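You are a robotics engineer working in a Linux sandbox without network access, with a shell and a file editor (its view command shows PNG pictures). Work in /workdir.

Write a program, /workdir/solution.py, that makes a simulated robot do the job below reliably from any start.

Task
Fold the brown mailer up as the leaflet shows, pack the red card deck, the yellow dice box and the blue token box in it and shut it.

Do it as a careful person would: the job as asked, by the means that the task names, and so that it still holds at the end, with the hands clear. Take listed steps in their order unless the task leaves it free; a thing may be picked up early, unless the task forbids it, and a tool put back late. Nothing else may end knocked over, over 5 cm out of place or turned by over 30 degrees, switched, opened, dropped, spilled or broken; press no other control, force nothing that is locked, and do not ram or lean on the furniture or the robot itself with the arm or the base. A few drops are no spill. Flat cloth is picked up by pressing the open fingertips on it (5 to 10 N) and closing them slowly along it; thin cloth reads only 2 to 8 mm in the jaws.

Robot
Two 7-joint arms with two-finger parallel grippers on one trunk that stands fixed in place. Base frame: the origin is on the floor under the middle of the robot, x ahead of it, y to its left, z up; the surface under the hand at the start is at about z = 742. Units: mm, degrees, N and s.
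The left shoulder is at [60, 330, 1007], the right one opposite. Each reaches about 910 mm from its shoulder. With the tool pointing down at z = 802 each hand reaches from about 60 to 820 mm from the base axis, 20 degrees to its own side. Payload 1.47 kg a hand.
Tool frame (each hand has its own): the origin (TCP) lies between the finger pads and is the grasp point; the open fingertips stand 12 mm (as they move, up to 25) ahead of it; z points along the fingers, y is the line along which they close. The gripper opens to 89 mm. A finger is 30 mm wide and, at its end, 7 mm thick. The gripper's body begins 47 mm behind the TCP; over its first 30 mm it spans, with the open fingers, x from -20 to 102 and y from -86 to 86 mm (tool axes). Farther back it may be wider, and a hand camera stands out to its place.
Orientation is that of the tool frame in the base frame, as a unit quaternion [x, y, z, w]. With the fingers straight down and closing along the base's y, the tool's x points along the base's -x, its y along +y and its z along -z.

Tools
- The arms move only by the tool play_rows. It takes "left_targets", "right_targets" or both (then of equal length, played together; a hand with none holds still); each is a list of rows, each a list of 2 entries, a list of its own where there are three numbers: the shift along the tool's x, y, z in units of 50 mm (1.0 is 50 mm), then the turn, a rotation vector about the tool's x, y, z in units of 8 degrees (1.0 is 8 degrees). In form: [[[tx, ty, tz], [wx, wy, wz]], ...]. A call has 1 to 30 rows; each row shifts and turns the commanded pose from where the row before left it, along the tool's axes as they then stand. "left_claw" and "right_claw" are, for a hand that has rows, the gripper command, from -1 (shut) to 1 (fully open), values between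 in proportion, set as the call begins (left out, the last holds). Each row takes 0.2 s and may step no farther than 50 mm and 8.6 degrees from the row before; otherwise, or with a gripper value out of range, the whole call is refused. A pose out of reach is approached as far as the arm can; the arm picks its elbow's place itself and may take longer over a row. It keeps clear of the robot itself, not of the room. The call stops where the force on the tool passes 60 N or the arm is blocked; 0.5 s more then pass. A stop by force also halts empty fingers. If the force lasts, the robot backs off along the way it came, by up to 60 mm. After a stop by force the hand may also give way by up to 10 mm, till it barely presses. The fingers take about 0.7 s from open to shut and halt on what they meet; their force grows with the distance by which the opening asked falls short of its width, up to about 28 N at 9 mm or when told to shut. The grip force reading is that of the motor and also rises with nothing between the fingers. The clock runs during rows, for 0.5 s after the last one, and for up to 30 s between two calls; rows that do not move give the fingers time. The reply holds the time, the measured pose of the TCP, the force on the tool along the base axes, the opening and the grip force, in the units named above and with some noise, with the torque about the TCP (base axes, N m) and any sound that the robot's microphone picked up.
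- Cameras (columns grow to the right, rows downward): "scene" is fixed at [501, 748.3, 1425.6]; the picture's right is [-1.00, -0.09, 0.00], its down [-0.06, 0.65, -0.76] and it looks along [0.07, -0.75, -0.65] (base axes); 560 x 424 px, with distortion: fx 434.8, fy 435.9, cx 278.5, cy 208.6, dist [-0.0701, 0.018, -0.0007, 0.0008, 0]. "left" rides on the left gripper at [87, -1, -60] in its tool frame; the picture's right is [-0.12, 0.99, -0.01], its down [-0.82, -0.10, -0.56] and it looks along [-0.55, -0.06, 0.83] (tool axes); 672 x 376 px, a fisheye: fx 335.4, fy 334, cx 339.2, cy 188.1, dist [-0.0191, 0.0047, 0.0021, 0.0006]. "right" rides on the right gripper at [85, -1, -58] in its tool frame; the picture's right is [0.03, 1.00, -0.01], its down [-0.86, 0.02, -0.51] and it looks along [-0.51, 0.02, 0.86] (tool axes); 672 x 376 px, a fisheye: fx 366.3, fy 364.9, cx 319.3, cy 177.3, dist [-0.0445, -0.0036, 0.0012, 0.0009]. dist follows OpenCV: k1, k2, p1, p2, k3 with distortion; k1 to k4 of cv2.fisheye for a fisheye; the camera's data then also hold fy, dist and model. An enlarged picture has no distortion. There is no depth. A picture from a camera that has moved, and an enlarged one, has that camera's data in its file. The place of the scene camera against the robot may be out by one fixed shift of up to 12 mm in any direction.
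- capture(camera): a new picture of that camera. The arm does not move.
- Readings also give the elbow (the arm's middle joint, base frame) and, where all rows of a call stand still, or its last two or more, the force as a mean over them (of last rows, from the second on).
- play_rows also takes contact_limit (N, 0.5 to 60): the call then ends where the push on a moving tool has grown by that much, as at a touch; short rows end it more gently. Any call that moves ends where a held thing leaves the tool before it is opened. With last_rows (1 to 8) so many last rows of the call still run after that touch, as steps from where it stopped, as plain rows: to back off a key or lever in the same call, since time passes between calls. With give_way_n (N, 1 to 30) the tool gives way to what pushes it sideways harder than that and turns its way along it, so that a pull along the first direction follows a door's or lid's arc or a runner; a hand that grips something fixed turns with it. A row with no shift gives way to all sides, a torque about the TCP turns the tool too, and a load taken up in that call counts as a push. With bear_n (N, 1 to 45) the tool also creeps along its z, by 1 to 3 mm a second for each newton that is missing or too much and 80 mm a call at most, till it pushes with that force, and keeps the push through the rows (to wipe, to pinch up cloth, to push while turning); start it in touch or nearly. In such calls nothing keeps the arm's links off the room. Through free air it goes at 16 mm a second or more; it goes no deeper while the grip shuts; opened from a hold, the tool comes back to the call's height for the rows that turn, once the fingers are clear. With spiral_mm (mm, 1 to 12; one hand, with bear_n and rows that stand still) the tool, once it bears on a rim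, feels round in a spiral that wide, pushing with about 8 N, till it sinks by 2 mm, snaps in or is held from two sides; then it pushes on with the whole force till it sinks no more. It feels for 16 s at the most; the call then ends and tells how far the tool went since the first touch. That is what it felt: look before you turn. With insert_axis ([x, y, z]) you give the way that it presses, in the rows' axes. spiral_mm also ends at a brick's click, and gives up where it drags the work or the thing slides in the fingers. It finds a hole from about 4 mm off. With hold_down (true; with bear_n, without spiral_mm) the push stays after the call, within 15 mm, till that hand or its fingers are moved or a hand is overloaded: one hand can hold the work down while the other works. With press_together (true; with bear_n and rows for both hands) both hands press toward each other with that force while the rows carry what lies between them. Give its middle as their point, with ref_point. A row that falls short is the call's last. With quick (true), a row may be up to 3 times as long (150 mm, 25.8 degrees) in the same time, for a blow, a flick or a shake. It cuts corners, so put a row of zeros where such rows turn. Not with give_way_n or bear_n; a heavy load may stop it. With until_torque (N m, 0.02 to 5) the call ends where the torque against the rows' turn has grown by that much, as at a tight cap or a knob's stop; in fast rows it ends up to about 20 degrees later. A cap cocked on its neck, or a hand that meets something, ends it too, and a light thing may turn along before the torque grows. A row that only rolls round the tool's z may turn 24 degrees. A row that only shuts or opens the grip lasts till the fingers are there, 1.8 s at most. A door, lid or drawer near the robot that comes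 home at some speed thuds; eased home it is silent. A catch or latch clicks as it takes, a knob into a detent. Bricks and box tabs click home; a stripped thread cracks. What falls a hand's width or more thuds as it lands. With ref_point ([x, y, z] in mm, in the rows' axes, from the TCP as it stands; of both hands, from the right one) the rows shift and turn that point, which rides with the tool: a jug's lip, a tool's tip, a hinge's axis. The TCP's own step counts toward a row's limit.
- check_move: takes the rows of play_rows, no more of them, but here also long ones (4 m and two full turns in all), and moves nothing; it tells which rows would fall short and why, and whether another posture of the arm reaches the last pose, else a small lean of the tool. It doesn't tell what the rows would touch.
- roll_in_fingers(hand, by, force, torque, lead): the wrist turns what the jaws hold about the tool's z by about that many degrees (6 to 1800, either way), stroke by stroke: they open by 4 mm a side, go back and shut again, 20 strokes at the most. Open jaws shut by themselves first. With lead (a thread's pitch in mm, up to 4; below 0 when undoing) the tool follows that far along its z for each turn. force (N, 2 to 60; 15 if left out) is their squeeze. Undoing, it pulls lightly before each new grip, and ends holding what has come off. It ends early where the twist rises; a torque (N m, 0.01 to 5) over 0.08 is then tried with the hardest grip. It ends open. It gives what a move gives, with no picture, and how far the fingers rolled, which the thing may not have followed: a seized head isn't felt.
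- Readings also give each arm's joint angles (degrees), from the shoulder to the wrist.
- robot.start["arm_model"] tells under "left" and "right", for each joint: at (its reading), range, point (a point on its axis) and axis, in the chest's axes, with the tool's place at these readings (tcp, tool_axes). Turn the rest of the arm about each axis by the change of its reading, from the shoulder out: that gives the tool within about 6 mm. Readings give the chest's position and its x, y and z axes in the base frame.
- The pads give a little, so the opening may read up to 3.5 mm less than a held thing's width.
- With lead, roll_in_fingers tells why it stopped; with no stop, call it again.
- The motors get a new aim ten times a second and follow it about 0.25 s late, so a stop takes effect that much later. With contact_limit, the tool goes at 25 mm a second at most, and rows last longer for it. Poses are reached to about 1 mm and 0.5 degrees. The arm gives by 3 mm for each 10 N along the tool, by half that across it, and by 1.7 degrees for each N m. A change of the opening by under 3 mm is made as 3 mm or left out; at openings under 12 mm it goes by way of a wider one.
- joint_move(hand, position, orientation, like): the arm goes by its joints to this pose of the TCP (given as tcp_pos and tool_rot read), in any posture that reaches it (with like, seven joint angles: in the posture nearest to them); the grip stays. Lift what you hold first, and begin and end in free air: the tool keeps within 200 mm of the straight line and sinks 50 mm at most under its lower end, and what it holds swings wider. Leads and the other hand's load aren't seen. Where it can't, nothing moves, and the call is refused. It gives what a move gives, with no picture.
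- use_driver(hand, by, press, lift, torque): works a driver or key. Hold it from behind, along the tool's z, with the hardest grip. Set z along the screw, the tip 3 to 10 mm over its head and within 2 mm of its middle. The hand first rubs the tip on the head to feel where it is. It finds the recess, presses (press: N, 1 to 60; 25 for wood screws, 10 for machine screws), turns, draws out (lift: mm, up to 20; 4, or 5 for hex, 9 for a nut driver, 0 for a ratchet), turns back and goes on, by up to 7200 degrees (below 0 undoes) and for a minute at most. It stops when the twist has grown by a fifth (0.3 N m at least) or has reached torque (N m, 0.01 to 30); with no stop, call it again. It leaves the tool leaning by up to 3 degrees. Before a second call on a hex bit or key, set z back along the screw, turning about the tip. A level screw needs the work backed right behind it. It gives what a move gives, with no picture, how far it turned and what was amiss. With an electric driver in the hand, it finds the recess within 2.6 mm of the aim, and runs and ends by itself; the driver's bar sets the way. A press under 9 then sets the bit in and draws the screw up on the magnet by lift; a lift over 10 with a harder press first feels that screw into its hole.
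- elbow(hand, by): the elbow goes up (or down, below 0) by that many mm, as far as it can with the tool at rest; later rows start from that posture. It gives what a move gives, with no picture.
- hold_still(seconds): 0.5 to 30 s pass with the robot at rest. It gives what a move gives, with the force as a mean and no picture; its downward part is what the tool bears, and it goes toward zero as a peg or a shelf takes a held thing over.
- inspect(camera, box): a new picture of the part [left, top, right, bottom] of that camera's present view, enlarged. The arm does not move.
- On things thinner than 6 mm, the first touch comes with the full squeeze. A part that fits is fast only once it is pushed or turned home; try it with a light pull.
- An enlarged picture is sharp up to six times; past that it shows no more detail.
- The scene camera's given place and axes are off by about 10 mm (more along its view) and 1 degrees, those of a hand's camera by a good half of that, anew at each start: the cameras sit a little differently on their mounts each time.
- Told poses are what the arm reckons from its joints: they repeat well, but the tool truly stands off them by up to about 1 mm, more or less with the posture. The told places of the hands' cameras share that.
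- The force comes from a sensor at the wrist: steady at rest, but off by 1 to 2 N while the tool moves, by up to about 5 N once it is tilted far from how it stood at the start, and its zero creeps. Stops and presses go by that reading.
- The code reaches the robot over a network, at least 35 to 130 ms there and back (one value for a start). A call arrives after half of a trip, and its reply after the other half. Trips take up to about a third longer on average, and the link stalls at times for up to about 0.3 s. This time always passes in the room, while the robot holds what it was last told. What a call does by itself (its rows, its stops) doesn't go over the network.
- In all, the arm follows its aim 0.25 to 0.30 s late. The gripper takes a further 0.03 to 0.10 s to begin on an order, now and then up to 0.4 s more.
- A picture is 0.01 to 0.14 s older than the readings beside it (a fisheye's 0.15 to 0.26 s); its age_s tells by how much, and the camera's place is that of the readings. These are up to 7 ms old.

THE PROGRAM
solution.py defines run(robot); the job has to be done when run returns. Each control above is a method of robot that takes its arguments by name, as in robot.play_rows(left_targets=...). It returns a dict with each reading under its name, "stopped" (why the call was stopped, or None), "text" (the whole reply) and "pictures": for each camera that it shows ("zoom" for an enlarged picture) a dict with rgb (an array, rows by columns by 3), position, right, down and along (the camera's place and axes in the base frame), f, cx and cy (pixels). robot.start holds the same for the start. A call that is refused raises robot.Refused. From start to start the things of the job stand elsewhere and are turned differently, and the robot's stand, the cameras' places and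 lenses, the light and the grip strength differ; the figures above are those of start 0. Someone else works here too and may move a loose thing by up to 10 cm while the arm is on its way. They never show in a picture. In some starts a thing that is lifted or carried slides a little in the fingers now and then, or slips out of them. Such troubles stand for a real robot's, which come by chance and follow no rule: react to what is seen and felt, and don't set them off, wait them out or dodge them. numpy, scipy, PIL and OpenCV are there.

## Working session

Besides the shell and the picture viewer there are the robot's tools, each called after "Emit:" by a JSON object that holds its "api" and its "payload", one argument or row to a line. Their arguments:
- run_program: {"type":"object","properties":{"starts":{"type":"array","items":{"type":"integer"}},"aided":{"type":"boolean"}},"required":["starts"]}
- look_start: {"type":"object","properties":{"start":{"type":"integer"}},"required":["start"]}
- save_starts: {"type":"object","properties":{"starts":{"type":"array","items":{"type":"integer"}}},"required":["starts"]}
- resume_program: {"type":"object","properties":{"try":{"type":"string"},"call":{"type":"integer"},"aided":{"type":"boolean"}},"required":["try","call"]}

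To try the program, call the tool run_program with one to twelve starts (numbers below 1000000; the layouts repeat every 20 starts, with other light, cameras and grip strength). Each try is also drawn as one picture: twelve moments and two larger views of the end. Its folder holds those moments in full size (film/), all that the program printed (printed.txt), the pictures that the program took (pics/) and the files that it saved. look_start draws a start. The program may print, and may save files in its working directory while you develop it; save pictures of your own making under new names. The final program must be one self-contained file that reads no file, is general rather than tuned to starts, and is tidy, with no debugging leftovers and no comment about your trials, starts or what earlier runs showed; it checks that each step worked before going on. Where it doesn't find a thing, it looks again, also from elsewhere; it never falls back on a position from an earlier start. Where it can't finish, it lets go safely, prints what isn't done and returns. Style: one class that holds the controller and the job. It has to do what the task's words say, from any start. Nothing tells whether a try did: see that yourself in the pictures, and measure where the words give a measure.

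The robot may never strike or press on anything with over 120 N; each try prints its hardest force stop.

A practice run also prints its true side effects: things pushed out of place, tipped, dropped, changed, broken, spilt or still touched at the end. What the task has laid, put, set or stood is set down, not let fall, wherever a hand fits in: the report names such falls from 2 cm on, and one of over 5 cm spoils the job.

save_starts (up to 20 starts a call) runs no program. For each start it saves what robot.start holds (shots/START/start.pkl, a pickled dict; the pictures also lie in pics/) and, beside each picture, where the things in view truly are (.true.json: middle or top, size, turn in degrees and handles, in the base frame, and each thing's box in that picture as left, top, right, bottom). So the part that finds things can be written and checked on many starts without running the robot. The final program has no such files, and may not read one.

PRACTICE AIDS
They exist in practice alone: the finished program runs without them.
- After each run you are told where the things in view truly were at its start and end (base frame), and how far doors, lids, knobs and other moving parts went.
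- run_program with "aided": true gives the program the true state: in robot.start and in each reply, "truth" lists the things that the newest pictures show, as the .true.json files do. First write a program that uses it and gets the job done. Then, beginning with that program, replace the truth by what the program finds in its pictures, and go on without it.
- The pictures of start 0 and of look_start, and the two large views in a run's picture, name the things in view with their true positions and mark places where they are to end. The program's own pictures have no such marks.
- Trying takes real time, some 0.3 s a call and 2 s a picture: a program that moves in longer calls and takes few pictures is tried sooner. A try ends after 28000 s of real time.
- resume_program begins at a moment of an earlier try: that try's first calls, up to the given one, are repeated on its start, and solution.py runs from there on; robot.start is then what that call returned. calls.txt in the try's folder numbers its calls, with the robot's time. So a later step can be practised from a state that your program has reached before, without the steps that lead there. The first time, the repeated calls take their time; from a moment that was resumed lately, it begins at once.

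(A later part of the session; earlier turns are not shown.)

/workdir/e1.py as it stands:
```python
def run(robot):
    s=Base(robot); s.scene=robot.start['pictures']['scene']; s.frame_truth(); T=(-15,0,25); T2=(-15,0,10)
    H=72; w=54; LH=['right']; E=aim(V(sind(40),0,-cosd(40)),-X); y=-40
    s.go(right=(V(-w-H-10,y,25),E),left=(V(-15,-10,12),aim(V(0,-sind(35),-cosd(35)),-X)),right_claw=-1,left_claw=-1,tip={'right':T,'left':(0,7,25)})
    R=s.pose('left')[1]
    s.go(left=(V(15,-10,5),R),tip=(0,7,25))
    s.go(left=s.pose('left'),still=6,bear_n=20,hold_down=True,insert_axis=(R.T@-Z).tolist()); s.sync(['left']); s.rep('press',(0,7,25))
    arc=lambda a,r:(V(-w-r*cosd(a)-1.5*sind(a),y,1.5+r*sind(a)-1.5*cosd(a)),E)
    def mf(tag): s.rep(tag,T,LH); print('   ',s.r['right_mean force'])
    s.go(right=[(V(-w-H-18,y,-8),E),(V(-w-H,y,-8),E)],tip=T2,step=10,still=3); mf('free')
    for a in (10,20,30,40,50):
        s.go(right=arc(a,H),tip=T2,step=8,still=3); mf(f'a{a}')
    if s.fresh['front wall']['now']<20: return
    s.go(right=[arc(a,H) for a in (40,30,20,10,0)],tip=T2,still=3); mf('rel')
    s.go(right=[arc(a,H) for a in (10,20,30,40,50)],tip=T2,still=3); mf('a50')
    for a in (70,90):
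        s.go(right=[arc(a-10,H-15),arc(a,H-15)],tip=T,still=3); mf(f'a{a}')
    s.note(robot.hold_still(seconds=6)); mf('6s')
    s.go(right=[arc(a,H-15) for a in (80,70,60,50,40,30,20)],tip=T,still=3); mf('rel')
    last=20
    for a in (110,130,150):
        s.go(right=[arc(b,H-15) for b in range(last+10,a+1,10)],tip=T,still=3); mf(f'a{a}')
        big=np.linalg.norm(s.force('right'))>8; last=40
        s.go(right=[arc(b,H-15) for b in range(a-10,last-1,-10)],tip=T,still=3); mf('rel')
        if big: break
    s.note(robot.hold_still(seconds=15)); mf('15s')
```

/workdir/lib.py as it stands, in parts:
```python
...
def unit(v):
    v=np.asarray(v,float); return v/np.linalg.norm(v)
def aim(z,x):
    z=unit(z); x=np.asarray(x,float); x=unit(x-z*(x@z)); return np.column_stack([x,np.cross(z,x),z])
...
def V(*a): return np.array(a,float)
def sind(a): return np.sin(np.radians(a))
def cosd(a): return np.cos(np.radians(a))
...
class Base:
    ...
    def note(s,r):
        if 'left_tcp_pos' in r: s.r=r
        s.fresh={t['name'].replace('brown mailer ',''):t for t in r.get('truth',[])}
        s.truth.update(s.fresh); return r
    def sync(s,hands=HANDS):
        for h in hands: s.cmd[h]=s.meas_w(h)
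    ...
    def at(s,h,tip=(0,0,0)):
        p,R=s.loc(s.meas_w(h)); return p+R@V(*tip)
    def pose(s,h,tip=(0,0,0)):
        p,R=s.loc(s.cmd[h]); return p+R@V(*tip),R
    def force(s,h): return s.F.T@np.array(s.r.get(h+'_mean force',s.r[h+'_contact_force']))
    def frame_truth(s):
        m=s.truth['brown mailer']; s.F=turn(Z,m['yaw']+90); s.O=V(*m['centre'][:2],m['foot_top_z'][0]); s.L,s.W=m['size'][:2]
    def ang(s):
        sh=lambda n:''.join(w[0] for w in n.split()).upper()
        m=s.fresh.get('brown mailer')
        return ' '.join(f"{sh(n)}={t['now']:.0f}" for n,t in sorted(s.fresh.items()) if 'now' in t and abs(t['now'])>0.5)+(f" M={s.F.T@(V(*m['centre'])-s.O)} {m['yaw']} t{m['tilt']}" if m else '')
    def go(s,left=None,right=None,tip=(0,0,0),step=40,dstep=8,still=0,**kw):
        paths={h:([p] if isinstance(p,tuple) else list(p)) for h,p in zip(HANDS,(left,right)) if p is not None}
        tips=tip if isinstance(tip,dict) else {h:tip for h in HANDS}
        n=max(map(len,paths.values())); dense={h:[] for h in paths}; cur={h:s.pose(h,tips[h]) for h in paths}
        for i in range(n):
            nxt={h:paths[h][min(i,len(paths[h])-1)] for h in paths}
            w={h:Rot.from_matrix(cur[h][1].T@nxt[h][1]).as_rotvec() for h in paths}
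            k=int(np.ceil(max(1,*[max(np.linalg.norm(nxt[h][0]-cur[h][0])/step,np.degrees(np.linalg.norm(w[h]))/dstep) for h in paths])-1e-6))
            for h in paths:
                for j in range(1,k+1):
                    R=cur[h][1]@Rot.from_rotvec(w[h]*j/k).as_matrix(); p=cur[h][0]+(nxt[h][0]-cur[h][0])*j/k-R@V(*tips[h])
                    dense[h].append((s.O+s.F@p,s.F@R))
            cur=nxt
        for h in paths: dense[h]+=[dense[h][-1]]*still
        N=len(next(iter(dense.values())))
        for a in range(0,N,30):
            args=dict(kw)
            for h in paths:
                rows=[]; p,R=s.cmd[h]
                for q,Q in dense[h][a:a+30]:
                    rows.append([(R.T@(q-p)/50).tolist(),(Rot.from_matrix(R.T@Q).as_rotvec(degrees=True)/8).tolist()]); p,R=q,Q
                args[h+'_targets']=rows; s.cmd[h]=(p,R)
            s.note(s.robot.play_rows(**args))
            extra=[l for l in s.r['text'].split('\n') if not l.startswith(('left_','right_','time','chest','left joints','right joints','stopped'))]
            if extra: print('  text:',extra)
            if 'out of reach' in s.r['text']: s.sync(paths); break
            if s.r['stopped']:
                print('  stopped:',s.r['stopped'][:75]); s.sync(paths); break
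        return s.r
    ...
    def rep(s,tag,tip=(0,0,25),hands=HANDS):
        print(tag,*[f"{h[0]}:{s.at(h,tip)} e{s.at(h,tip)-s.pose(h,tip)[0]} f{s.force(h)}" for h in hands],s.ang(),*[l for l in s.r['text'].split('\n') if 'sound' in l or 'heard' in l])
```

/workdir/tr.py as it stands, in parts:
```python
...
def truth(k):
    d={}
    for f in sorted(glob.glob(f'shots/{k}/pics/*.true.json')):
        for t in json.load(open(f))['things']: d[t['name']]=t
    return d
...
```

View /workdir/v/a.png

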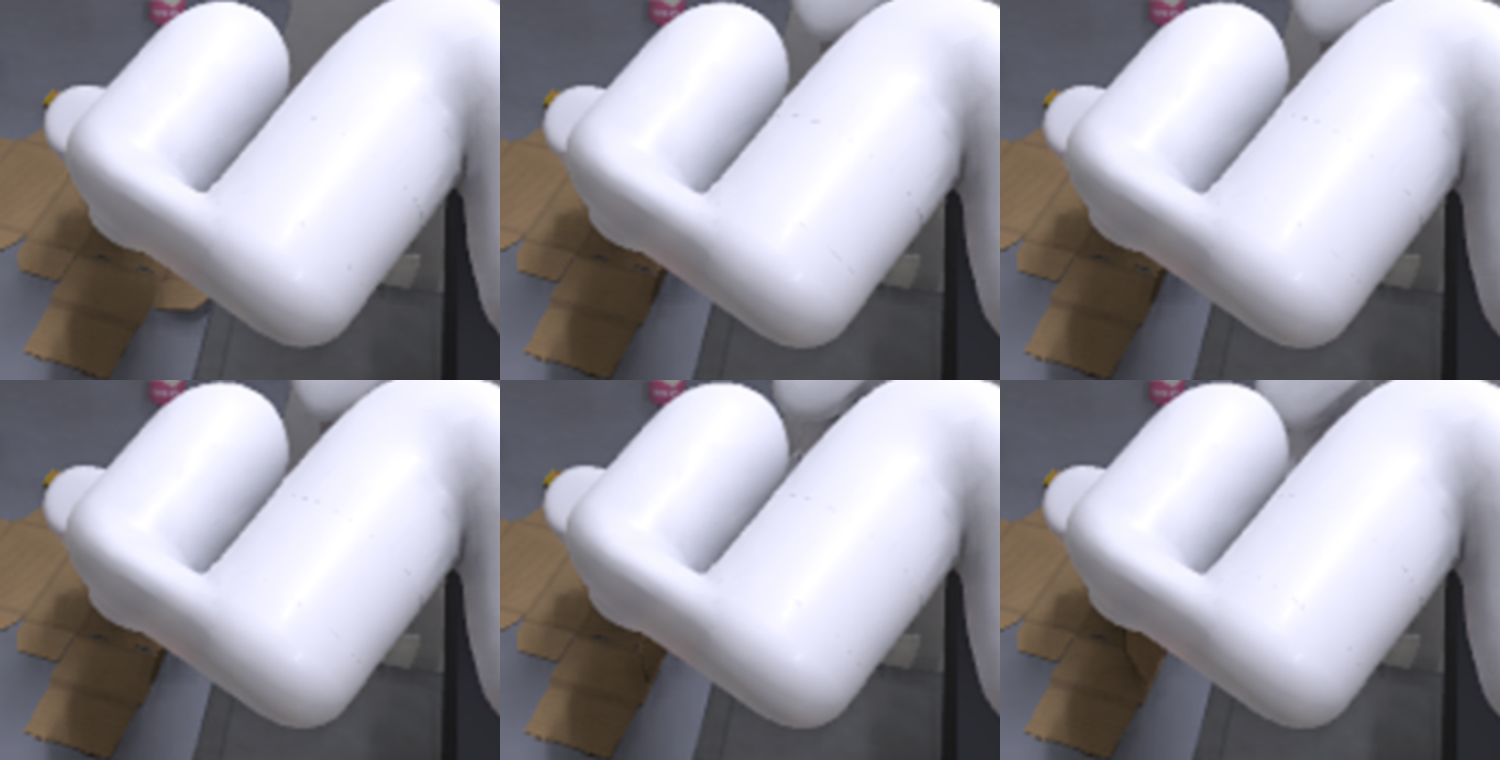

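```bash
cd /workdir; python3 - <<'E'
s=open('e1.py').read()
s=s.replace("left=(V(-15,-10,12),aim(V(0,-sind(35),-cosd(35)),-X))","left=[(V(0,200,150),aim(-Z,-Y)),(V(0,150,150),aim(-Z,X)),(V(15,-10,12),aim(V(0,-sind(35),-cosd(35)),X))]")
s=s.replace("for a in (10,20,30,40,50):\n        s.go(right=arc(a,H)","for a in (6,10,15,20,30,40,50):\n        s.go(right=arc(a,H)")
s=s[:s.index("    for a in (70,90):")]+'''    s.go(right=[arc(a,H-15) for a in (60,70,80,90)],tip=T,still=3); mf('a90')
    s.go(right=[arc(a,H-15) for a in (80,70,60,50,40,30)],tip=T,still=3); mf('rel')
    s.go(right=[arc(a,H-15) for a in (40,50,60,70,80,90)],tip=T,still=3); mf('a90')
    s.note(robot.hold_still(seconds=8)); mf('8s')
    for a in (85,80,70,60,50,40): s.go(right=arc(a,H-15),tip=T,still=3); mf(f'b{a}')
    for a in (110,128,134):
        s.go(right=[arc(b,H-15) for b in list(range(50,a,10))+[a]],tip=T,still=3); mf(f'a{a}')
        if a==134: s.note(robot.hold_still(seconds=8))
        s.go(right=[arc(b,H-15) for b in range(a-10,39,-10)],tip=T,still=3); mf('rel')
'''
s=s.replace("""s.rep(tag,T,LH); print('   ',s.r['right_mean force'])""","print(tag,s.force('right')-V(.3,.9,.75),s.force('left'),s.ang())")
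open('e1.py','w').write(s)
E
cat lib.py e1.py > solution.py
```

```text
(no output)
```

Emit:
{"api": "run_program", "payload": {
  "starts": [1],
  "aided": true
}}

```text
start 1: the program ran to its end; ended at 76 s after 30 calls; force stops 0; side effects: order is still touched; picture: runs/013_start1/film.png
truly, at the start (base frame, mm): brown mailer middle [529.0, -87.0, 732.0], turned -93.0 degrees; red card deck middle [639.0, 283.0, 739.0], turned 34.0 degrees; brown mailer inside top [533.0, -88.0, 733.0], turned -93.0 degrees; yellow dice box middle [715.0, -290.0, 738.0], turned -2.0 degrees; blue token box middle [616.0, -442.0, 738.0], turned -3.0 degrees; brown mailer left front ear middle [446.0, 36.0, 732.0], turned to -0.0 degrees (shut 90.0, open 0.0); brown mailer right inner wall middle [517.0, -300.0, 732.0], turned to 0.0 degrees (shut 90.0, open 0.0); brown mailer front wall middle [439.0, -82.0, 732.0], turned to -0.0 degrees (shut 90.0, open 0.0); brown mailer left outer wall middle [536.0, 46.0, 732.0], turned to -0.0 degrees (shut 90.0, open 0.0); brown mailer left wall top middle [539.0, 86.0, 732.0], turned to 0.0 degrees (shut 90.0, open 0.0); brown mailer right wall top middle [519.0, -261.0, 732.0], turned to 0.0 degrees (shut 90.0, open 0.0); brown mailer left inner wall middle [541.0, 125.0, 732.0], turned to 0.0 degrees (shut 90.0, open 0.0); brown mailer right front ear middle [433.0, -200.0, 732.0], turned to -0.0 degrees (shut 90.0, open 0.0); brown mailer right outer wall middle [521.0, -221.0, 732.0], turned to -0.0 degrees (shut 90.0, open 0.0); brown mailer left back ear middle [625.0, 26.0, 732.0], turned to 0.0 degrees (shut 90.0, open 0.0); brown mailer right back ear middle [612.0, -210.0, 732.0], turned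 to 0.0 degrees (shut 90.0, open 0.0)
truly, at the end (base frame, mm): brown mailer middle [533.0, -90.0, 732.0], turned -93.0 degrees; red card deck middle [639.0, 283.0, 739.0], turned 34.0 degrees; brown mailer inside top [537.0, -90.0, 733.0], turned -93.0 degrees; yellow dice box middle [715.0, -290.0, 738.0], turned -2.0 degrees; blue token box middle [616.0, -442.0, 738.0], turned -3.0 degrees; brown mailer front wall middle [470.0, -86.0, 767.0], turned to 75.9 degrees (shut 90.0, open 0.0); brown mailer back wall middle [624.0, -94.0, 732.0], turned to 0.0 degrees (shut 90.0, open 0.0); brown mailer right front ear middle [465.0, -204.0, 766.0], turned to 0.0 degrees (shut 90.0, open 0.0); brown mailer left outer wall middle [539.0, 44.0, 732.0], turned to 0.0 degrees (shut 90.0, open 0.0); brown mailer left back ear middle [628.0, 24.0, 732.0], turned to 0.0 degrees (shut 90.0, open 0.0); brown mailer left front ear middle [476.0, 32.0, 766.0], turned to 0.0 degrees (shut 90.0, open 0.0); brown mailer right outer wall middle [526.0, -223.0, 732.0], turned to 0.0 degrees (shut 90.0, open 0.0); brown mailer right back ear middle [617.0, -212.0, 732.0], turned to 0.0 degrees (shut 90.0, open 0.0); brown mailer left wall top middle [541.0, 84.0, 732.0], turned to 0.0 degrees (shut 90.0, open 0.0); brown mailer lid middle [713.0, -98.0, 732.0], turned to -0.0 degrees (shut 90.0, open 0.0); brown mailer right wall top middle [525.0, -263.0, 732.0], turned to -0.0 degrees (shut 90.0, open 0.0)
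truly, parts that move: brown mailer left front ear turns from 90 (shut) to 0 (open) degrees: -0 at the start, -0 to -0 on the way, 0 at the end; brown mailer right inner wall turns from 90 (shut) to 0 (open) degrees: 0 at the start, 0 to 0 on the way, 0 at the end; brown mailer front wall turns from 90 (shut) to 0 (open) degrees: -0 at the start, -0 to 129.1 on the way, 75.9 at the end; brown mailer left outer wall turns from 90 (shut) to 0 (open) degrees: -0 at the start, -0 to -0 on the way, 0 at the end; brown mailer left wall top turns from 90 (shut) to 0 (open) degrees: 0 at the start, 0 to 0 on the way, 0 at the end; brown mailer right wall top turns from 90 (shut) to 0 (open) degrees: 0 at the start, 0 to 0 on the way, -0 at the end; brown mailer left inner wall turns from 90 (shut) to 0 (open) degrees: 0 at the start, 0 to 0 on the way, 0 at the end; brown mailer right front ear turns from 90 (shut) to 0 (open) degrees: -0 at the start, -0 to -0 on the way, 0 at the end
press l:[ 16.7 -10.8   7.8] e[0. 0. 0.] f[-6.5  5.3 17.8] r:[-148.   -33.5   15.4] e[-0.5 -0.5  0. ] f[0.4 0.9 0.7]  M=[ 1.1 -0.9  2. ] -93.0 t0
free [ 0.2 -0.1  0.1] [-6.3  5.6 19. ]  M=[ 1.1 -0.9  2. ] -93.0 t0
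a6 [-1.3  0.1 -0.8] [-5.6  4.7 19.1] FW=4 M=[ 2.1 -1.9  2. ] -93.0 t0
a10 [-1.9 -1.2 -1.5] [-5.7  4.6 19.7] FW=8 M=[ 2.1 -1.9  2. ] -93.0 t0
a15 [-2.2 -1.6 -2.2] [-5.4  4.5 19.6] FW=12 M=[ 2.1 -1.9  2. ] -93.0 t0
a20 [-2.5 -0.9 -2.6] [-4.6  4.  19.2] FW=17 M=[ 2.1 -1.9  2. ] -93.0 t0
a30 [-2.8 -0.4 -2.6] [-3.6  3.4 18.7] FW=27 M=[ 3.1 -1.8  2. ] -93.0 t0
a40 [-3.3 -1.3 -1.8] [-4.7  4.5 20.5] FW=37 M=[ 3.1 -1.8  2. ] -93.0 t0
a50 [-3.2 -0.2 -1.1] [-4.5  4.4 20.4] FW=47 M=[ 3.1 -1.8  2. ] -93.0 t0
rel [-0.1  0.1  0. ] [-4.5  4.4 20.5] FW=21 M=[ 3.1 -1.8  2. ] -93.0 t0
a50 [-3.1 -0.6 -1. ] [-4.4  4.3 20.4] FW=46 M=[ 3.1 -1.8  2. ] -93.0 t0
a90 [-3.1  0.3 -0.1] [-3.9  4.  20.1] FW=84 M=[ 4.1 -1.8  2. ] -93.0 t0
rel [0.1 0.  0. ] [-3.9  4.  20.1] FW=41 M=[ 4.1 -1.8  2. ] -93.0 t0
a90 [-2.6  0.4 -0.3] [-3.6  3.8 19.9] FW=84 M=[ 4.1 -1.8  2. ] -93.0 t0
8s [-2.3  0.8 -0.3] [-3.5  3.6 19.8] FW=84 M=[ 4.1 -1.8  2. ] -93.0 t0
b85 [-1.9  0.2 -0.7] [-3.4  3.5 19.8] FW=79 M=[ 4.1 -1.8  2. ] -93.0 t0
b80 [-1.7 -0.3  0.1] [-3.3  3.5 19.8] FW=75 M=[ 4.1 -1.8  2. ] -93.0 t0
b70 [-0.9  0.3 -0.4] [-3.4  3.5 19.8] FW=65 M=[ 4.1 -1.8  2. ] -93.0 t0
b60 [-0.4  0.1 -0.2] [-3.4  3.4 19.8] FW=56 M=[ 4.1 -1.8  2. ] -93.0 t0
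b50 [-0.2 -0.  -0.1] [-3.4  3.4 19.8] FW=48 M=[ 4.1 -1.8  2. ] -93.0 t0
b40 [-0.  -0.2  0. ] [-3.3  3.4 19.8] FW=48 M=[ 4.1 -1.8  2. ] -93.0 t0
a110 [-2.6 -0.1  1.9] [-3.2  3.2 19.6] FW=104 M=[ 4.1 -1.8  2. ] -93.0 t0
rel [-0.   0.   0.1] [-3.3  3.2 19.7] FW=53 M=[ 4.1 -1.8  2. ] -93.0 t0
a128 [-1.9  1.   1.8] [-3.1  3.1 19.6] FW=122 M=[ 4.1 -1.8  2. ] -93.0 t0
rel [-0.1 -0.1  0.2] [-3.2  3.2 19.7] FW=62 M=[ 4.1 -1.8  2. ] -93.0 t0
a134 [-1.4  0.1  2.7] [-3.1  3.1 19.6] FW=129 M=[ 4.1 -1.8  2. ] -93.0 t0
rel [-0.1  0.  -0.1] [-3.   2.9 19.7] FW=76 M=[ 4.2 -2.8  2. ] -93.0 t0
```

```bash
cd /workdir
cat > cam.py <<'E'
import numpy as np, cv2
def project(c,P):
    d=np.asarray(P,float)-c['position']; z=d@c['along']; zz=np.maximum(z,1e-6); x=d@c['right']/zz; y=d@c['down']/zz
    r=np.hypot(x,y); k=c.get('dist')
    if c.get('model')=='fisheye':
        t=np.arctan(r); g=t*(1+k[0]*t**2+k[1]*t**4+k[2]*t**6+k[3]*t**8)/np.maximum(r,1e-9); x,y=x*g,y*g
    elif k is not None:
        q=np.minimum(r*r,2); g=1+k[0]*q+k[1]*q*q+k[4]*q**3
        x,y=x*g+2*k[2]*x*y+k[3]*(q+2*x*x),y*g+k[2]*(q+2*y*y)+2*k[3]*x*y
    uv=np.stack([c['cx']+c['f']*x,c['cy']+c.get('fy',c['f'])*y],-1); uv[z<=1]=-1e4
    return uv
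def rect(c,z,xr,yr,res):
    xs=np.arange(xr[1],xr[0],-res); ys=np.arange(yr[1],yr[0],-res)
    P=np.stack([*np.meshgrid(xs,ys,indexing='ij'),np.full((len(xs),len(ys)),z)],-1)
    return cv2.remap(c['rgb'],project(c,P).astype(np.float32),None,cv2.INTER_LINEAR)
def load(f):
    import json
    from PIL import Image
    c={k:(np.array(v) if isinstance(v,list) else v) for k,v in json.load(open(f[:-4]+'.json')).items()}; c['rgb']=np.array(Image.open(f).convert('RGB')); return c
E
python3 - <<'E'
from cam import *; from tr import truth; import pickle
from PIL import Image
T=[]
for k in range(20):
    s=pickle.load(open(f'shots/{k}/start.pkl','rb')); z=truth(k)['brown mailer']['foot_top_z'][0]
    im=rect(s['pictures']['scene'],z,(200,1100),(-750,750),3.4)
    for x in (300,400,500,600): cv2.circle(im,(int(750/3.4),int((1100-x)/3.4)),2,(255,0,255),-1)
    cv2.putText(im,str(k),(5,20),0,.7,(0,255,0),2); T.append(im)
Image.fromarray(np.vstack([np.hstack(T[i:i+4]) for i in range(0,20,4)])).save('v/a.png')
E
```

```text
(no output)
```

View /workdir/v/a.png

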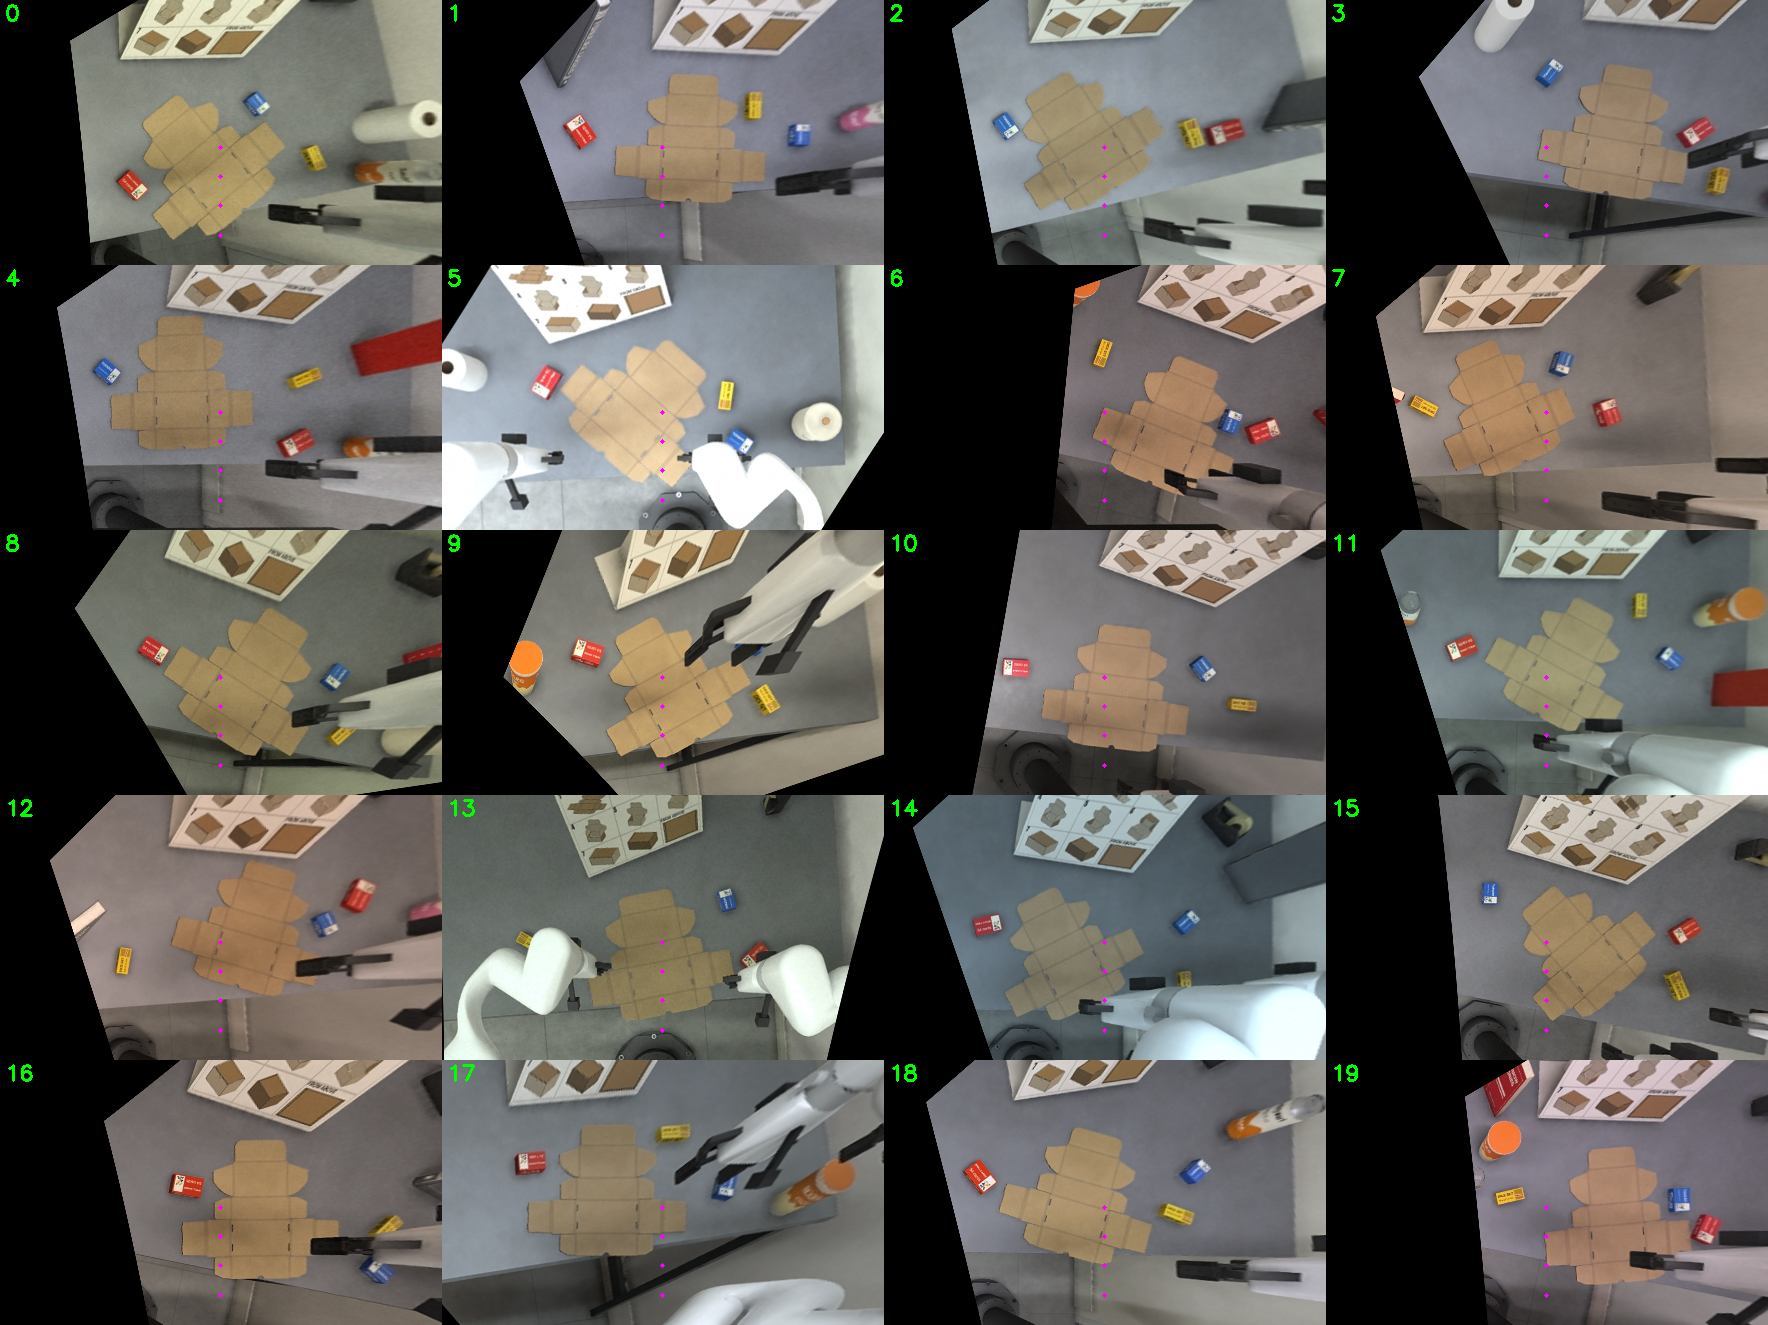

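```bash
cd /workdir
cat > kin.py <<'E'
import numpy as np, pickle
from scipy.spatial.transform import Rotation as Rot
class Arm:
    def __init__(s,m,chest=(0,0,1007.)):
        s.q0=np.array(m['at']); s.lim=np.array(m['range']); s.P=np.array(m['point'])+chest
        s.A=np.array(m['axis']); s.A/=np.linalg.norm(s.A,axis=1)[:,None]
        s.tcp=np.array(m['tcp'])+chest; s.R=Rot.from_matrix(np.array(m['tool_axes']).T).as_matrix()
    def fk(s,q):
        Rs=Rot.from_rotvec(s.A*np.radians(q-s.q0)[:,None]).as_matrix(); R=np.eye(3); t=np.zeros(3); P=[];A=[]
        for i in range(7):
            P.append(R@s.P[i]+t); A.append(R@s.A[i]); R=R@Rs[i]; t=P[-1]-R@s.P[i]
        return R@s.tcp+t,R@s.R,np.array(P),np.array(A)
    def ik(s,q,p,R,n=20):
        q=np.array(q,float)
        for _ in range(n):
            a,B,P,A=s.fk(q); e=np.r_[(p-a)/300,Rot.from_matrix(R@B.T).as_rotvec()]
            if np.abs(e).max()<1e-3: break
            J=np.vstack([np.cross(A,a-P).T/300,A.T]); d=J.T@np.linalg.solve(J@J.T+1e-3*np.eye(6),e)
            q=np.clip(q+np.degrees(d)*min(1,.4/np.abs(d).max()),s.lim[:,0],s.lim[:,1])
        return q,np.abs(e).max()
if __name__=='__main__':
    np.set_printoptions(precision=1,suppress=True)
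    st=pickle.load(open('shots/1/start.pkl','rb'))
    for h,seq in (('left',[[27.1,-1.0,-10.9,113.0,-0.2,68.1,-165.8],[25.9,2.7,-10.1,121.3,0.6,56.1,-76.8],[22.8,17.7,-1.7,126,0.8,36.1,-161.7]]),('right',[[175.6,-57.3,-104.4,29.3,-47.7,130,-144.7],[127.1,-61.9,-96,126.7,-78.1,66.5,-106.2]])):
        a=Arm(st['arm_model'][h]); q=a.q0; print(h,q)
        for t in seq:
            p0,R0,_,_=a.fk(q); p1,R1,P,_=a.fk(np.array(t)); w=Rot.from_matrix(R0.T@R1).as_rotvec()
            for f in np.linspace(0,1,20): q,e=a.ik(q,p0+(p1-p0)*f,R0@Rot.from_rotvec(w*f).as_matrix())
            print(q,t,P[3]); q=np.array(t)
        print(a.fk(np.array([20,20,0,90,0,70,0.]))[:3])
E
python3 kin.py
```

```text
left [  37.4  -10.3    2.2  112.7    0.4   77.5 -140.5]
[  27.4   -1.   -11.2  113.    -0.2   68.1 -165.8] [27.1, -1.0, -10.9, 113.0, -0.2, 68.1, -165.8] [ 105.9  317.7 1300.9]
[ 27.2   2.7 -11.5 121.3   0.7  56.1 -76.9] [25.9, 2.7, -10.1, 121.3, 0.6, 56.1, -76.8] [ 122.9  309.7 1297.3]
[  21.5   17.7   -0.4  126.     0.2   36.1 -161.2] [22.8, 17.7, -1.7, 126, 0.8, 36.1, -161.7] [ 188.8  277.5 1270.2]
(array([599.2, 133.8, 973.2]), array([[ 0.9, -0.3, -0. ],
       [-0.3, -0.9,  0. ],
       [-0. , -0. , -1. ]]), array([[  60. ,  330. , 1007. ],
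       [  60. ,  330. , 1007. ],
       [ 154.2,  295.8, 1282.3],
       [ 200.5,  278.8, 1264.4],
       [ 527.9,  159.7, 1220. ],
       [ 527.9,  159.7, 1220. ],
       [ 599.3,  133.8, 1123. ]]))
right [  81.1  -52.9  -52.9  117.4  -40.    98.5 -144.6]
[ 175.   -54.7 -113.9   30.8  -39.4  127.7 -146.4] [175.6, -57.3, -104.4, 29.3, -47.7, 130, -144.7] [ 316.7 -298.7 1154.4]
[ 127.4  -59.5  -97.1  126.8  -76.6   64.4 -106.6] [127.1, -61.9, -96, 126.7, -78.1, 66.5, -106.2] [ 259.1 -506.7 1140.2]
(array([ 599.3, -133.8,  973.2]), array([[ 0.9,  0.3, -0. ],
       [ 0.3, -0.9, -0. ],
       [-0. ,  0. , -1. ]]), array([[  60. , -330. , 1007. ],
       [  60. , -330. , 1007. ],
       [ 154.1, -295.7, 1282.3],
       [ 200.5, -278.8, 1264.4],
       [ 527.9, -159.7, 1220. ],
       [ 527.9, -159.7, 1220. ],
       [ 599.2, -133.8, 1123. ]]))
```

```bash
cd /workdir
cat > e2.py <<'E'
def run(robot):
    s=Base(robot); s.scene=robot.start['pictures']['scene']; T=(0,0,25); zt=s.truth['brown mailer']['foot_top_z'][0]
    for h,g in (('left',1),('right',-1)):
        r=s.note(robot.joint_move(hand=h,position=[450,g*220,1000],orientation=Rot.from_matrix(aim(-Z,X)).as_quat().tolist(),like=[15,0,0,110,0,70,15])); print(r['time'],r[h+'_joint angles'],r['text'].split('\n')[-1])
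    s.sync()
    s.go(left=s.pose('left'),right=s.pose('right'),left_claw=-1,right_claw=-1)
    def block(l0,r0,l1,r1):
        s.go(left=l0,right=r0,tip=T); s.go(left=l1,right=r1,tip=T,step=25); print('B',s.r['left_joint angles'],s.r['right_joint angles'],s.at('left',T)-s.at('right',T)); s.go(left=l0,right=r0,tip=T)
    for ll,lr,xl,xr in ((0,0,X,X),(0,20,X,X),(0,30,X,Y),(25,25,X,X),(25,25,-Y,Y)):
        A=aim(V(0,-sind(ll),-cosd(ll)),xl); B=aim(V(0,sind(lr),-cosd(lr)),xr)
        block((V(480,130,850),A),(V(480,-130,850),B),(V(480,0,850),A),(V(480,0,850),B))
    D=aim(-Z,-Y); pts=[]
    s.go(right=(V(450,-300,1000),aim(-Z,X)))
    for y in (360,300):
        s.go(left=[(V(250,y,zt+60),D),(V(250,y,zt-4),D)],tip=T); s.go(left=(V(400,y,zt-4),D),tip=T,step=5,contact_limit=3); pts.append(s.at('left',T)); s.go(left=(V(270,y,zt-4),D),tip=T)
    print(pts); e=unit((pts[0]-pts[1])*[1,1,0]); s.F=np.column_stack([np.cross(e,Z),e,Z]); s.O=V(*pts[1][:2],zt)
    for name,R,ds in (('y',D,(3,10,20,30,40,50,60,75,100,130)),('+x',aim(-Z,X),(3,10,55,68,80,100)),('-x',aim(-Z,-X),(10,65,80,110,140))):
        s.go(left=[(V(-50,0,30),s.pose('left')[1]),(V(-50,0,30),D),(V(-50,0,30),R)],tip=T); x=-15
        for d in ds:
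            x0=-115 if name=='+x' and d>50 else x-(22 if d<70 else 35)
            s.go(left=[(V(x0,0,s.pose('left',T)[0][2]),R),(V(x0,0,-d),R)],tip=T); s.go(left=(V(0,0,-d),R),tip=T,step=5,contact_limit=3)
            x=s.at('left',T)[0]; print('P',name,d,s.at('left',T),s.force('left'))
E
sed -i "s/print('  stopped:',s.r\['stopped'\]\[:75\]); //" lib.py
cat lib.py e2.py > solution.py
```

```text
(no output)
```

Emit:
{"api": "run_program", "payload": {
  "starts": [13],
  "aided": true
}}

```text
start 13: the program ran to its end; ended at 141 s after 70 calls; force stops 1, the hardest at 69 N; side effects: none; picture: runs/014_start13/film.png
truly, at the start (base frame, mm): brown mailer middle [457.0, 5.0, 735.0], turned -78.0 degrees; red card deck middle [532.0, -316.0, 742.0], turned 134.0 degrees; brown mailer inside top [461.0, 6.0, 737.0], turned -78.0 degrees; yellow dice box middle [571.0, 452.0, 742.0], turned 62.0 degrees; blue token box middle [725.0, -213.0, 742.0], turned 17.0 degrees; brown mailer left inner wall middle [412.0, 214.0, 735.0], turned to 0.0 degrees (shut 90.0, open 0.0); brown mailer left wall top middle [420.0, 179.0, 735.0], turned to 0.0 degrees (shut 90.0, open 0.0); brown mailer left outer wall middle [427.0, 143.0, 735.0], turned to -0.0 degrees (shut 90.0, open 0.0); brown mailer left back ear middle [517.0, 151.0, 735.0], turned to 0.0 degrees (shut 90.0, open 0.0); brown mailer left front ear middle [342.0, 113.0, 735.0], turned to -0.0 degrees (shut 90.0, open 0.0); brown mailer right front ear middle [397.0, -141.0, 735.0], turned to -0.0 degrees (shut 90.0, open 0.0); brown mailer right inner wall middle [502.0, -205.0, 735.0], turned to 0.0 degrees (shut 90.0, open 0.0); brown mailer right wall top middle [494.0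, -170.0, 735.0], turned to 0.0 degrees (shut 90.0, open 0.0); brown mailer left lid wing middle [608.0, 161.0, 735.0], turned to 0.0 degrees (shut 90.0, open 0.0); brown mailer right outer wall middle [487.0, -134.0, 735.0], turned to -0.0 degrees (shut 90.0, open 0.0); brown mailer back wall middle [546.0, 24.0, 735.0], turned to -0.0 degrees (shut 90.0, open 0.0)
truly, at the end (base frame, mm): brown mailer middle [457.0, 5.0, 735.0], turned -78.0 degrees; red card deck middle [532.0, -316.0, 742.0], turned 134.0 degrees; brown mailer inside top [461.0, 6.0, 737.0], turned -78.0 degrees; yellow dice box middle [571.0, 452.0, 742.0], turned 62.0 degrees; blue token box middle [725.0, -213.0, 742.0], turned 17.0 degrees; brown mailer left inner wall middle [412.0, 214.0, 735.0], turned to 0.0 degrees (shut 90.0, open 0.0); brown mailer left wall top middle [420.0, 179.0, 735.0], turned to 0.0 degrees (shut 90.0, open 0.0); brown mailer left front ear middle [342.0, 113.0, 735.0], turned to -0.0 degrees (shut 90.0, open 0.0); brown mailer left outer wall middle [427.0, 143.0, 735.0], turned to -0.0 degrees (shut 90.0, open 0.0); brown mailer right inner wall middle [502.0, -205.0, 735.0], turned to 0.0 degrees (shut 90.0, open 0.0); brown mailer right wall top middle [494.0, -170.0, 735.0], turned to 0.0 degrees (shut 90.0, open 0.0); brown mailer left back ear middle [517.0, 151.0, 735.0], turned to 0.0 degrees (shut 90.0, open 0.0); brown mailer right front ear middle [397.0, -141.0, 735.0], turned to -0.0 degrees (shut 90.0, open 0.0); brown mailer right outer wall middle [487.0, -134.0, 735.0], turned to -0.0 degrees (shut 90.0, open 0.0); brown mailer right back ear middle [572.0, -104.0, 735.0], turned to 0.0 degrees (shut 90.0, open 0.0); brown mailer front wall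 middle [369.0, -14.0, 735.0], turned to -0.0 degrees (shut 90.0, open 0.0)
truly, parts that move: brown mailer left inner wall turns from 90 (shut) to 0 (open) degrees: 0 at the start, 0 to 0 on the way, 0 at the end; brown mailer left wall top turns from 90 (shut) to 0 (open) degrees: 0 at the start, 0 to 0 on the way, 0 at the end; brown mailer left outer wall turns from 90 (shut) to 0 (open) degrees: -0 at the start, -0 to -0 on the way, -0 at the end; brown mailer left back ear turns from 90 (shut) to 0 (open) degrees: 0 at the start, 0 to 0 on the way, 0 at the end; brown mailer left front ear turns from 90 (shut) to 0 (open) degrees: -0 at the start, -0 to -0 on the way, -0 at the end; brown mailer right front ear turns from 90 (shut) to 0 (open) degrees: -0 at the start, -0 to -0 on the way, -0 at the end; brown mailer right inner wall turns from 90 (shut) to 0 (open) degrees: 0 at the start, 0 to 0 on the way, 0 at the end; brown mailer right wall top turns from 90 (shut) to 0 (open) degrees: 0 at the start, 0 to 0 on the way, 0 at the end
: ['stops so far: 3']
P y 30 [-10.3   0.  -30.3] [-0.4 -1.2  0.4]
  text: ['stops so far: 3']
  text: ['stops so far: 3']
P y 40 [-11.3   0.8 -39.6] [-0.8 -0.7  0.6]
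  text: ['stops so far: 3']
  text: ['stops so far: 3']
P y 50 [-18.6  -0.4 -49.7] [-0.8 -1.5  0.9]
  text: ['stops so far: 3']
  text: ['stops so far: 4, the hardest at 69 N']
P y 60 [-28.8  -0.1 -58.4] [ 0.  -0.5  0.3]
  text: ['stops so far: 4, the hardest at 69 N']
  text: ['stops so far: 4, the hardest at 69 N']
P y 75 [-48.4   0.7 -74.6] [-0.6 -0.7 -0.5]
  text: ['stops so far: 4, the hardest at 69 N']
  text: ['stops so far: 4, the hardest at 69 N']
P y 100 [-52.1  -1.2 -99.8] [-0.5 -0.7  0.8]
  text: ['stops so far: 4, the hardest at 69 N']
  text: ['stops so far: 4, the hardest at 69 N']
P y 130 [ -62.5    0.2 -130.3] [ 0.  -0.4 -0.2]
  text: ['stops so far: 4, the hardest at 69 N']
  text: ['stops so far: 4, the hardest at 69 N']
  text: ['stops so far: 4, the hardest at 69 N']
P +x 3 [-11.5   0.7  -2.8] [-0.4 -0.3  0.6]
  text: ['stops so far: 4, the hardest at 69 N']
  text: ['stops so far: 4, the hardest at 69 N']
P +x 10 [-10.4  -0.5 -10.5] [-0.8 -1.  -0.5]
  text: ['stops so far: 4, the hardest at 69 N']
  text: ['stops so far: 4, the hardest at 69 N']
P +x 55 [-22.7   0.7 -53.3] [-1.8 -1.4  3.3]
  text: ['stops so far: 4, the hardest at 69 N']
  text: ['stops so far: 4, the hardest at 69 N']
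P +x 68 [-49.5   0.1 -69.4] [-0.7 -0.9  0.4]
  text: ['stops so far: 4, the hardest at 69 N']
  text: ['stops so far: 4, the hardest at 69 N']
P +x 80 [-60.2  -0.5 -79.6] [-0.  -0.3  0.1]
  text: ['stops so far: 4, the hardest at 69 N']
  text: ['stops so far: 4, the hardest at 69 N']
P +x 100 [-103.1    0.6  -99.8] [-0.2 -0.1  0.4]
  text: ['stops so far: 4, the hardest at 69 N']
  text: ['stops so far: 4, the hardest at 69 N']
  text: ['stops so far: 4, the hardest at 69 N']
P -x 10 [-11.    0.3 -10.4] [-0.6 -0.8  0.2]
  text: ['stops so far: 4, the hardest at 69 N']
  text: ['stops so far: 4, the hardest at 69 N']
P -x 65 [-32.5   2.1 -59.4] [-0.1  0.1  0.2]
  text: ['stops so far: 4, the hardest at 69 N']
  text: ['stops so far: 4, the hardest at 69 N']
P -x 80 [-54.5  -0.4 -80.1] [-0.6 -0.2  0.1]
  text: ['stops so far: 4, the hardest at 69 N']
  text: ['stops so far: 4, the hardest at 69 N']
P -x 110 [ -61.1    0.2 -110.1] [-0.1 -0.3  0.1]
  text: ['stops so far: 4, the hardest at 69 N']
  text: ['stops so far: 4, the hardest at 69 N']
P -x 140 [ -60.1    0.1 -139.5] [-1.3 -0.5  0.2]
```

```bash
cd /workdir; grep -v "text: \['stops" runs/014_start13/printed.txt | head -20 | cut -c1-220; sed -i "s/'right joints','stopped'))/'right joints','stopped','stops so'))/" lib.py
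```

```text
4.0 [15.7, -13.5, 0.2, 125.7, -0.1, 67.8, 15.7] chest axes: [[1.0, 0.0, 0.0], [0.0, 1.0, 0.0], [0.0, 0.0, 1.0]]
8.0 [16.8, -13.7, -1.0, 125.9, -0.3, 67.7, 16.0] chest axes: [[1.0, 0.0, 0.0], [0.0, 1.0, 0.0], [0.0, 0.0, 1.0]]
  text: ['left hand out of reach, approached as far as the arm can: row 5 (row 5: the arm would meet the other arm; short by 12.0 mm and 0.0 degrees)', 'right hand out of reach, approached as far as the arm can: row 5 (r
B [24.1, 11.9, 8.8, 118.4, -1.7, 49.8, 34.0] [25.1, 12.0, 7.8, 118.2, -1.9, 50.2, 33.9] [  0.1 121.3  -0.1]
  text: ['left hand out of reach, approached as far as the arm can: row 6 (row 6: the arm would meet the other arm; short by 14.0 mm and 0.0 degrees)', 'right hand out of reach, approached as far as the arm can: row 6 (r
B [24.6, 15.2, 9.6, 114.7, -0.6, 49.5, 36.0] [19.5, 9.9, 9.3, 126.0, 30.7, 36.2, 6.7] [ 0.1 68.5 -0.6]
  text: ['left hand out of reach, approached as far as the arm can: row 6 (row 6: the arm would meet the other arm; short by 12.0 mm and 0.0 degrees)', 'right hand out of reach, approached as far as the arm can: row 6 (r
B [23.2, 14.2, 10.7, 116.6, 0.2, 47.7, 35.0] [13.6, 8.8, 11.4, 129.2, 49.3, 37.1, -102.2] [-1.1 77.6 -4.2]
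B [18.2, 10.4, 11.5, 126.0, 36.3, 35.0, 2.1] [17.7, 11.0, 12.0, 125.6, 35.1, 35.3, 3.4] [-0.3 36.5  3.3]
B [11.3, 9.9, 14.5, 128.3, 45.7, 34.4, -96.6] [10.7, 10.2, 15.4, 128.4, 44.4, 33.5, -95.4] [-0.8 81.8  2.6]
  text: ["left hand out of reach, approached as far as the arm can: row 11 (row 11: the arm would meet the robot's body; short by 17.0 mm and 0.0 degrees)", 'stops so far: 3']
[array([390.1, 361. , 733.3]), array([336.6, 300.5, 729.1])]
P y 3 [-10.2  -0.3  -2.5] [-1.  -0.7  0.9]
P y 10 [-10.8   0.1 -10. ] [-1.  -0.7  0.6]
P y 20 [-10.1  -0.7 -20.5] [-0.2 -0.7 -0.1]
P y 30 [-10.3   0.  -30.3] [-0.4 -1.2  0.4]
P y 40 [-11.3   0.8 -39.6] [-0.8 -0.7  0.6]
P y 50 [-18.6  -0.4 -49.7] [-0.8 -1.5  0.9]
P y 60 [-28.8  -0.1 -58.4] [ 0.  -0.5  0.3]
P y 75 [-48.4   0.7 -74.6] [-0.6 -0.7 -0.5]
```

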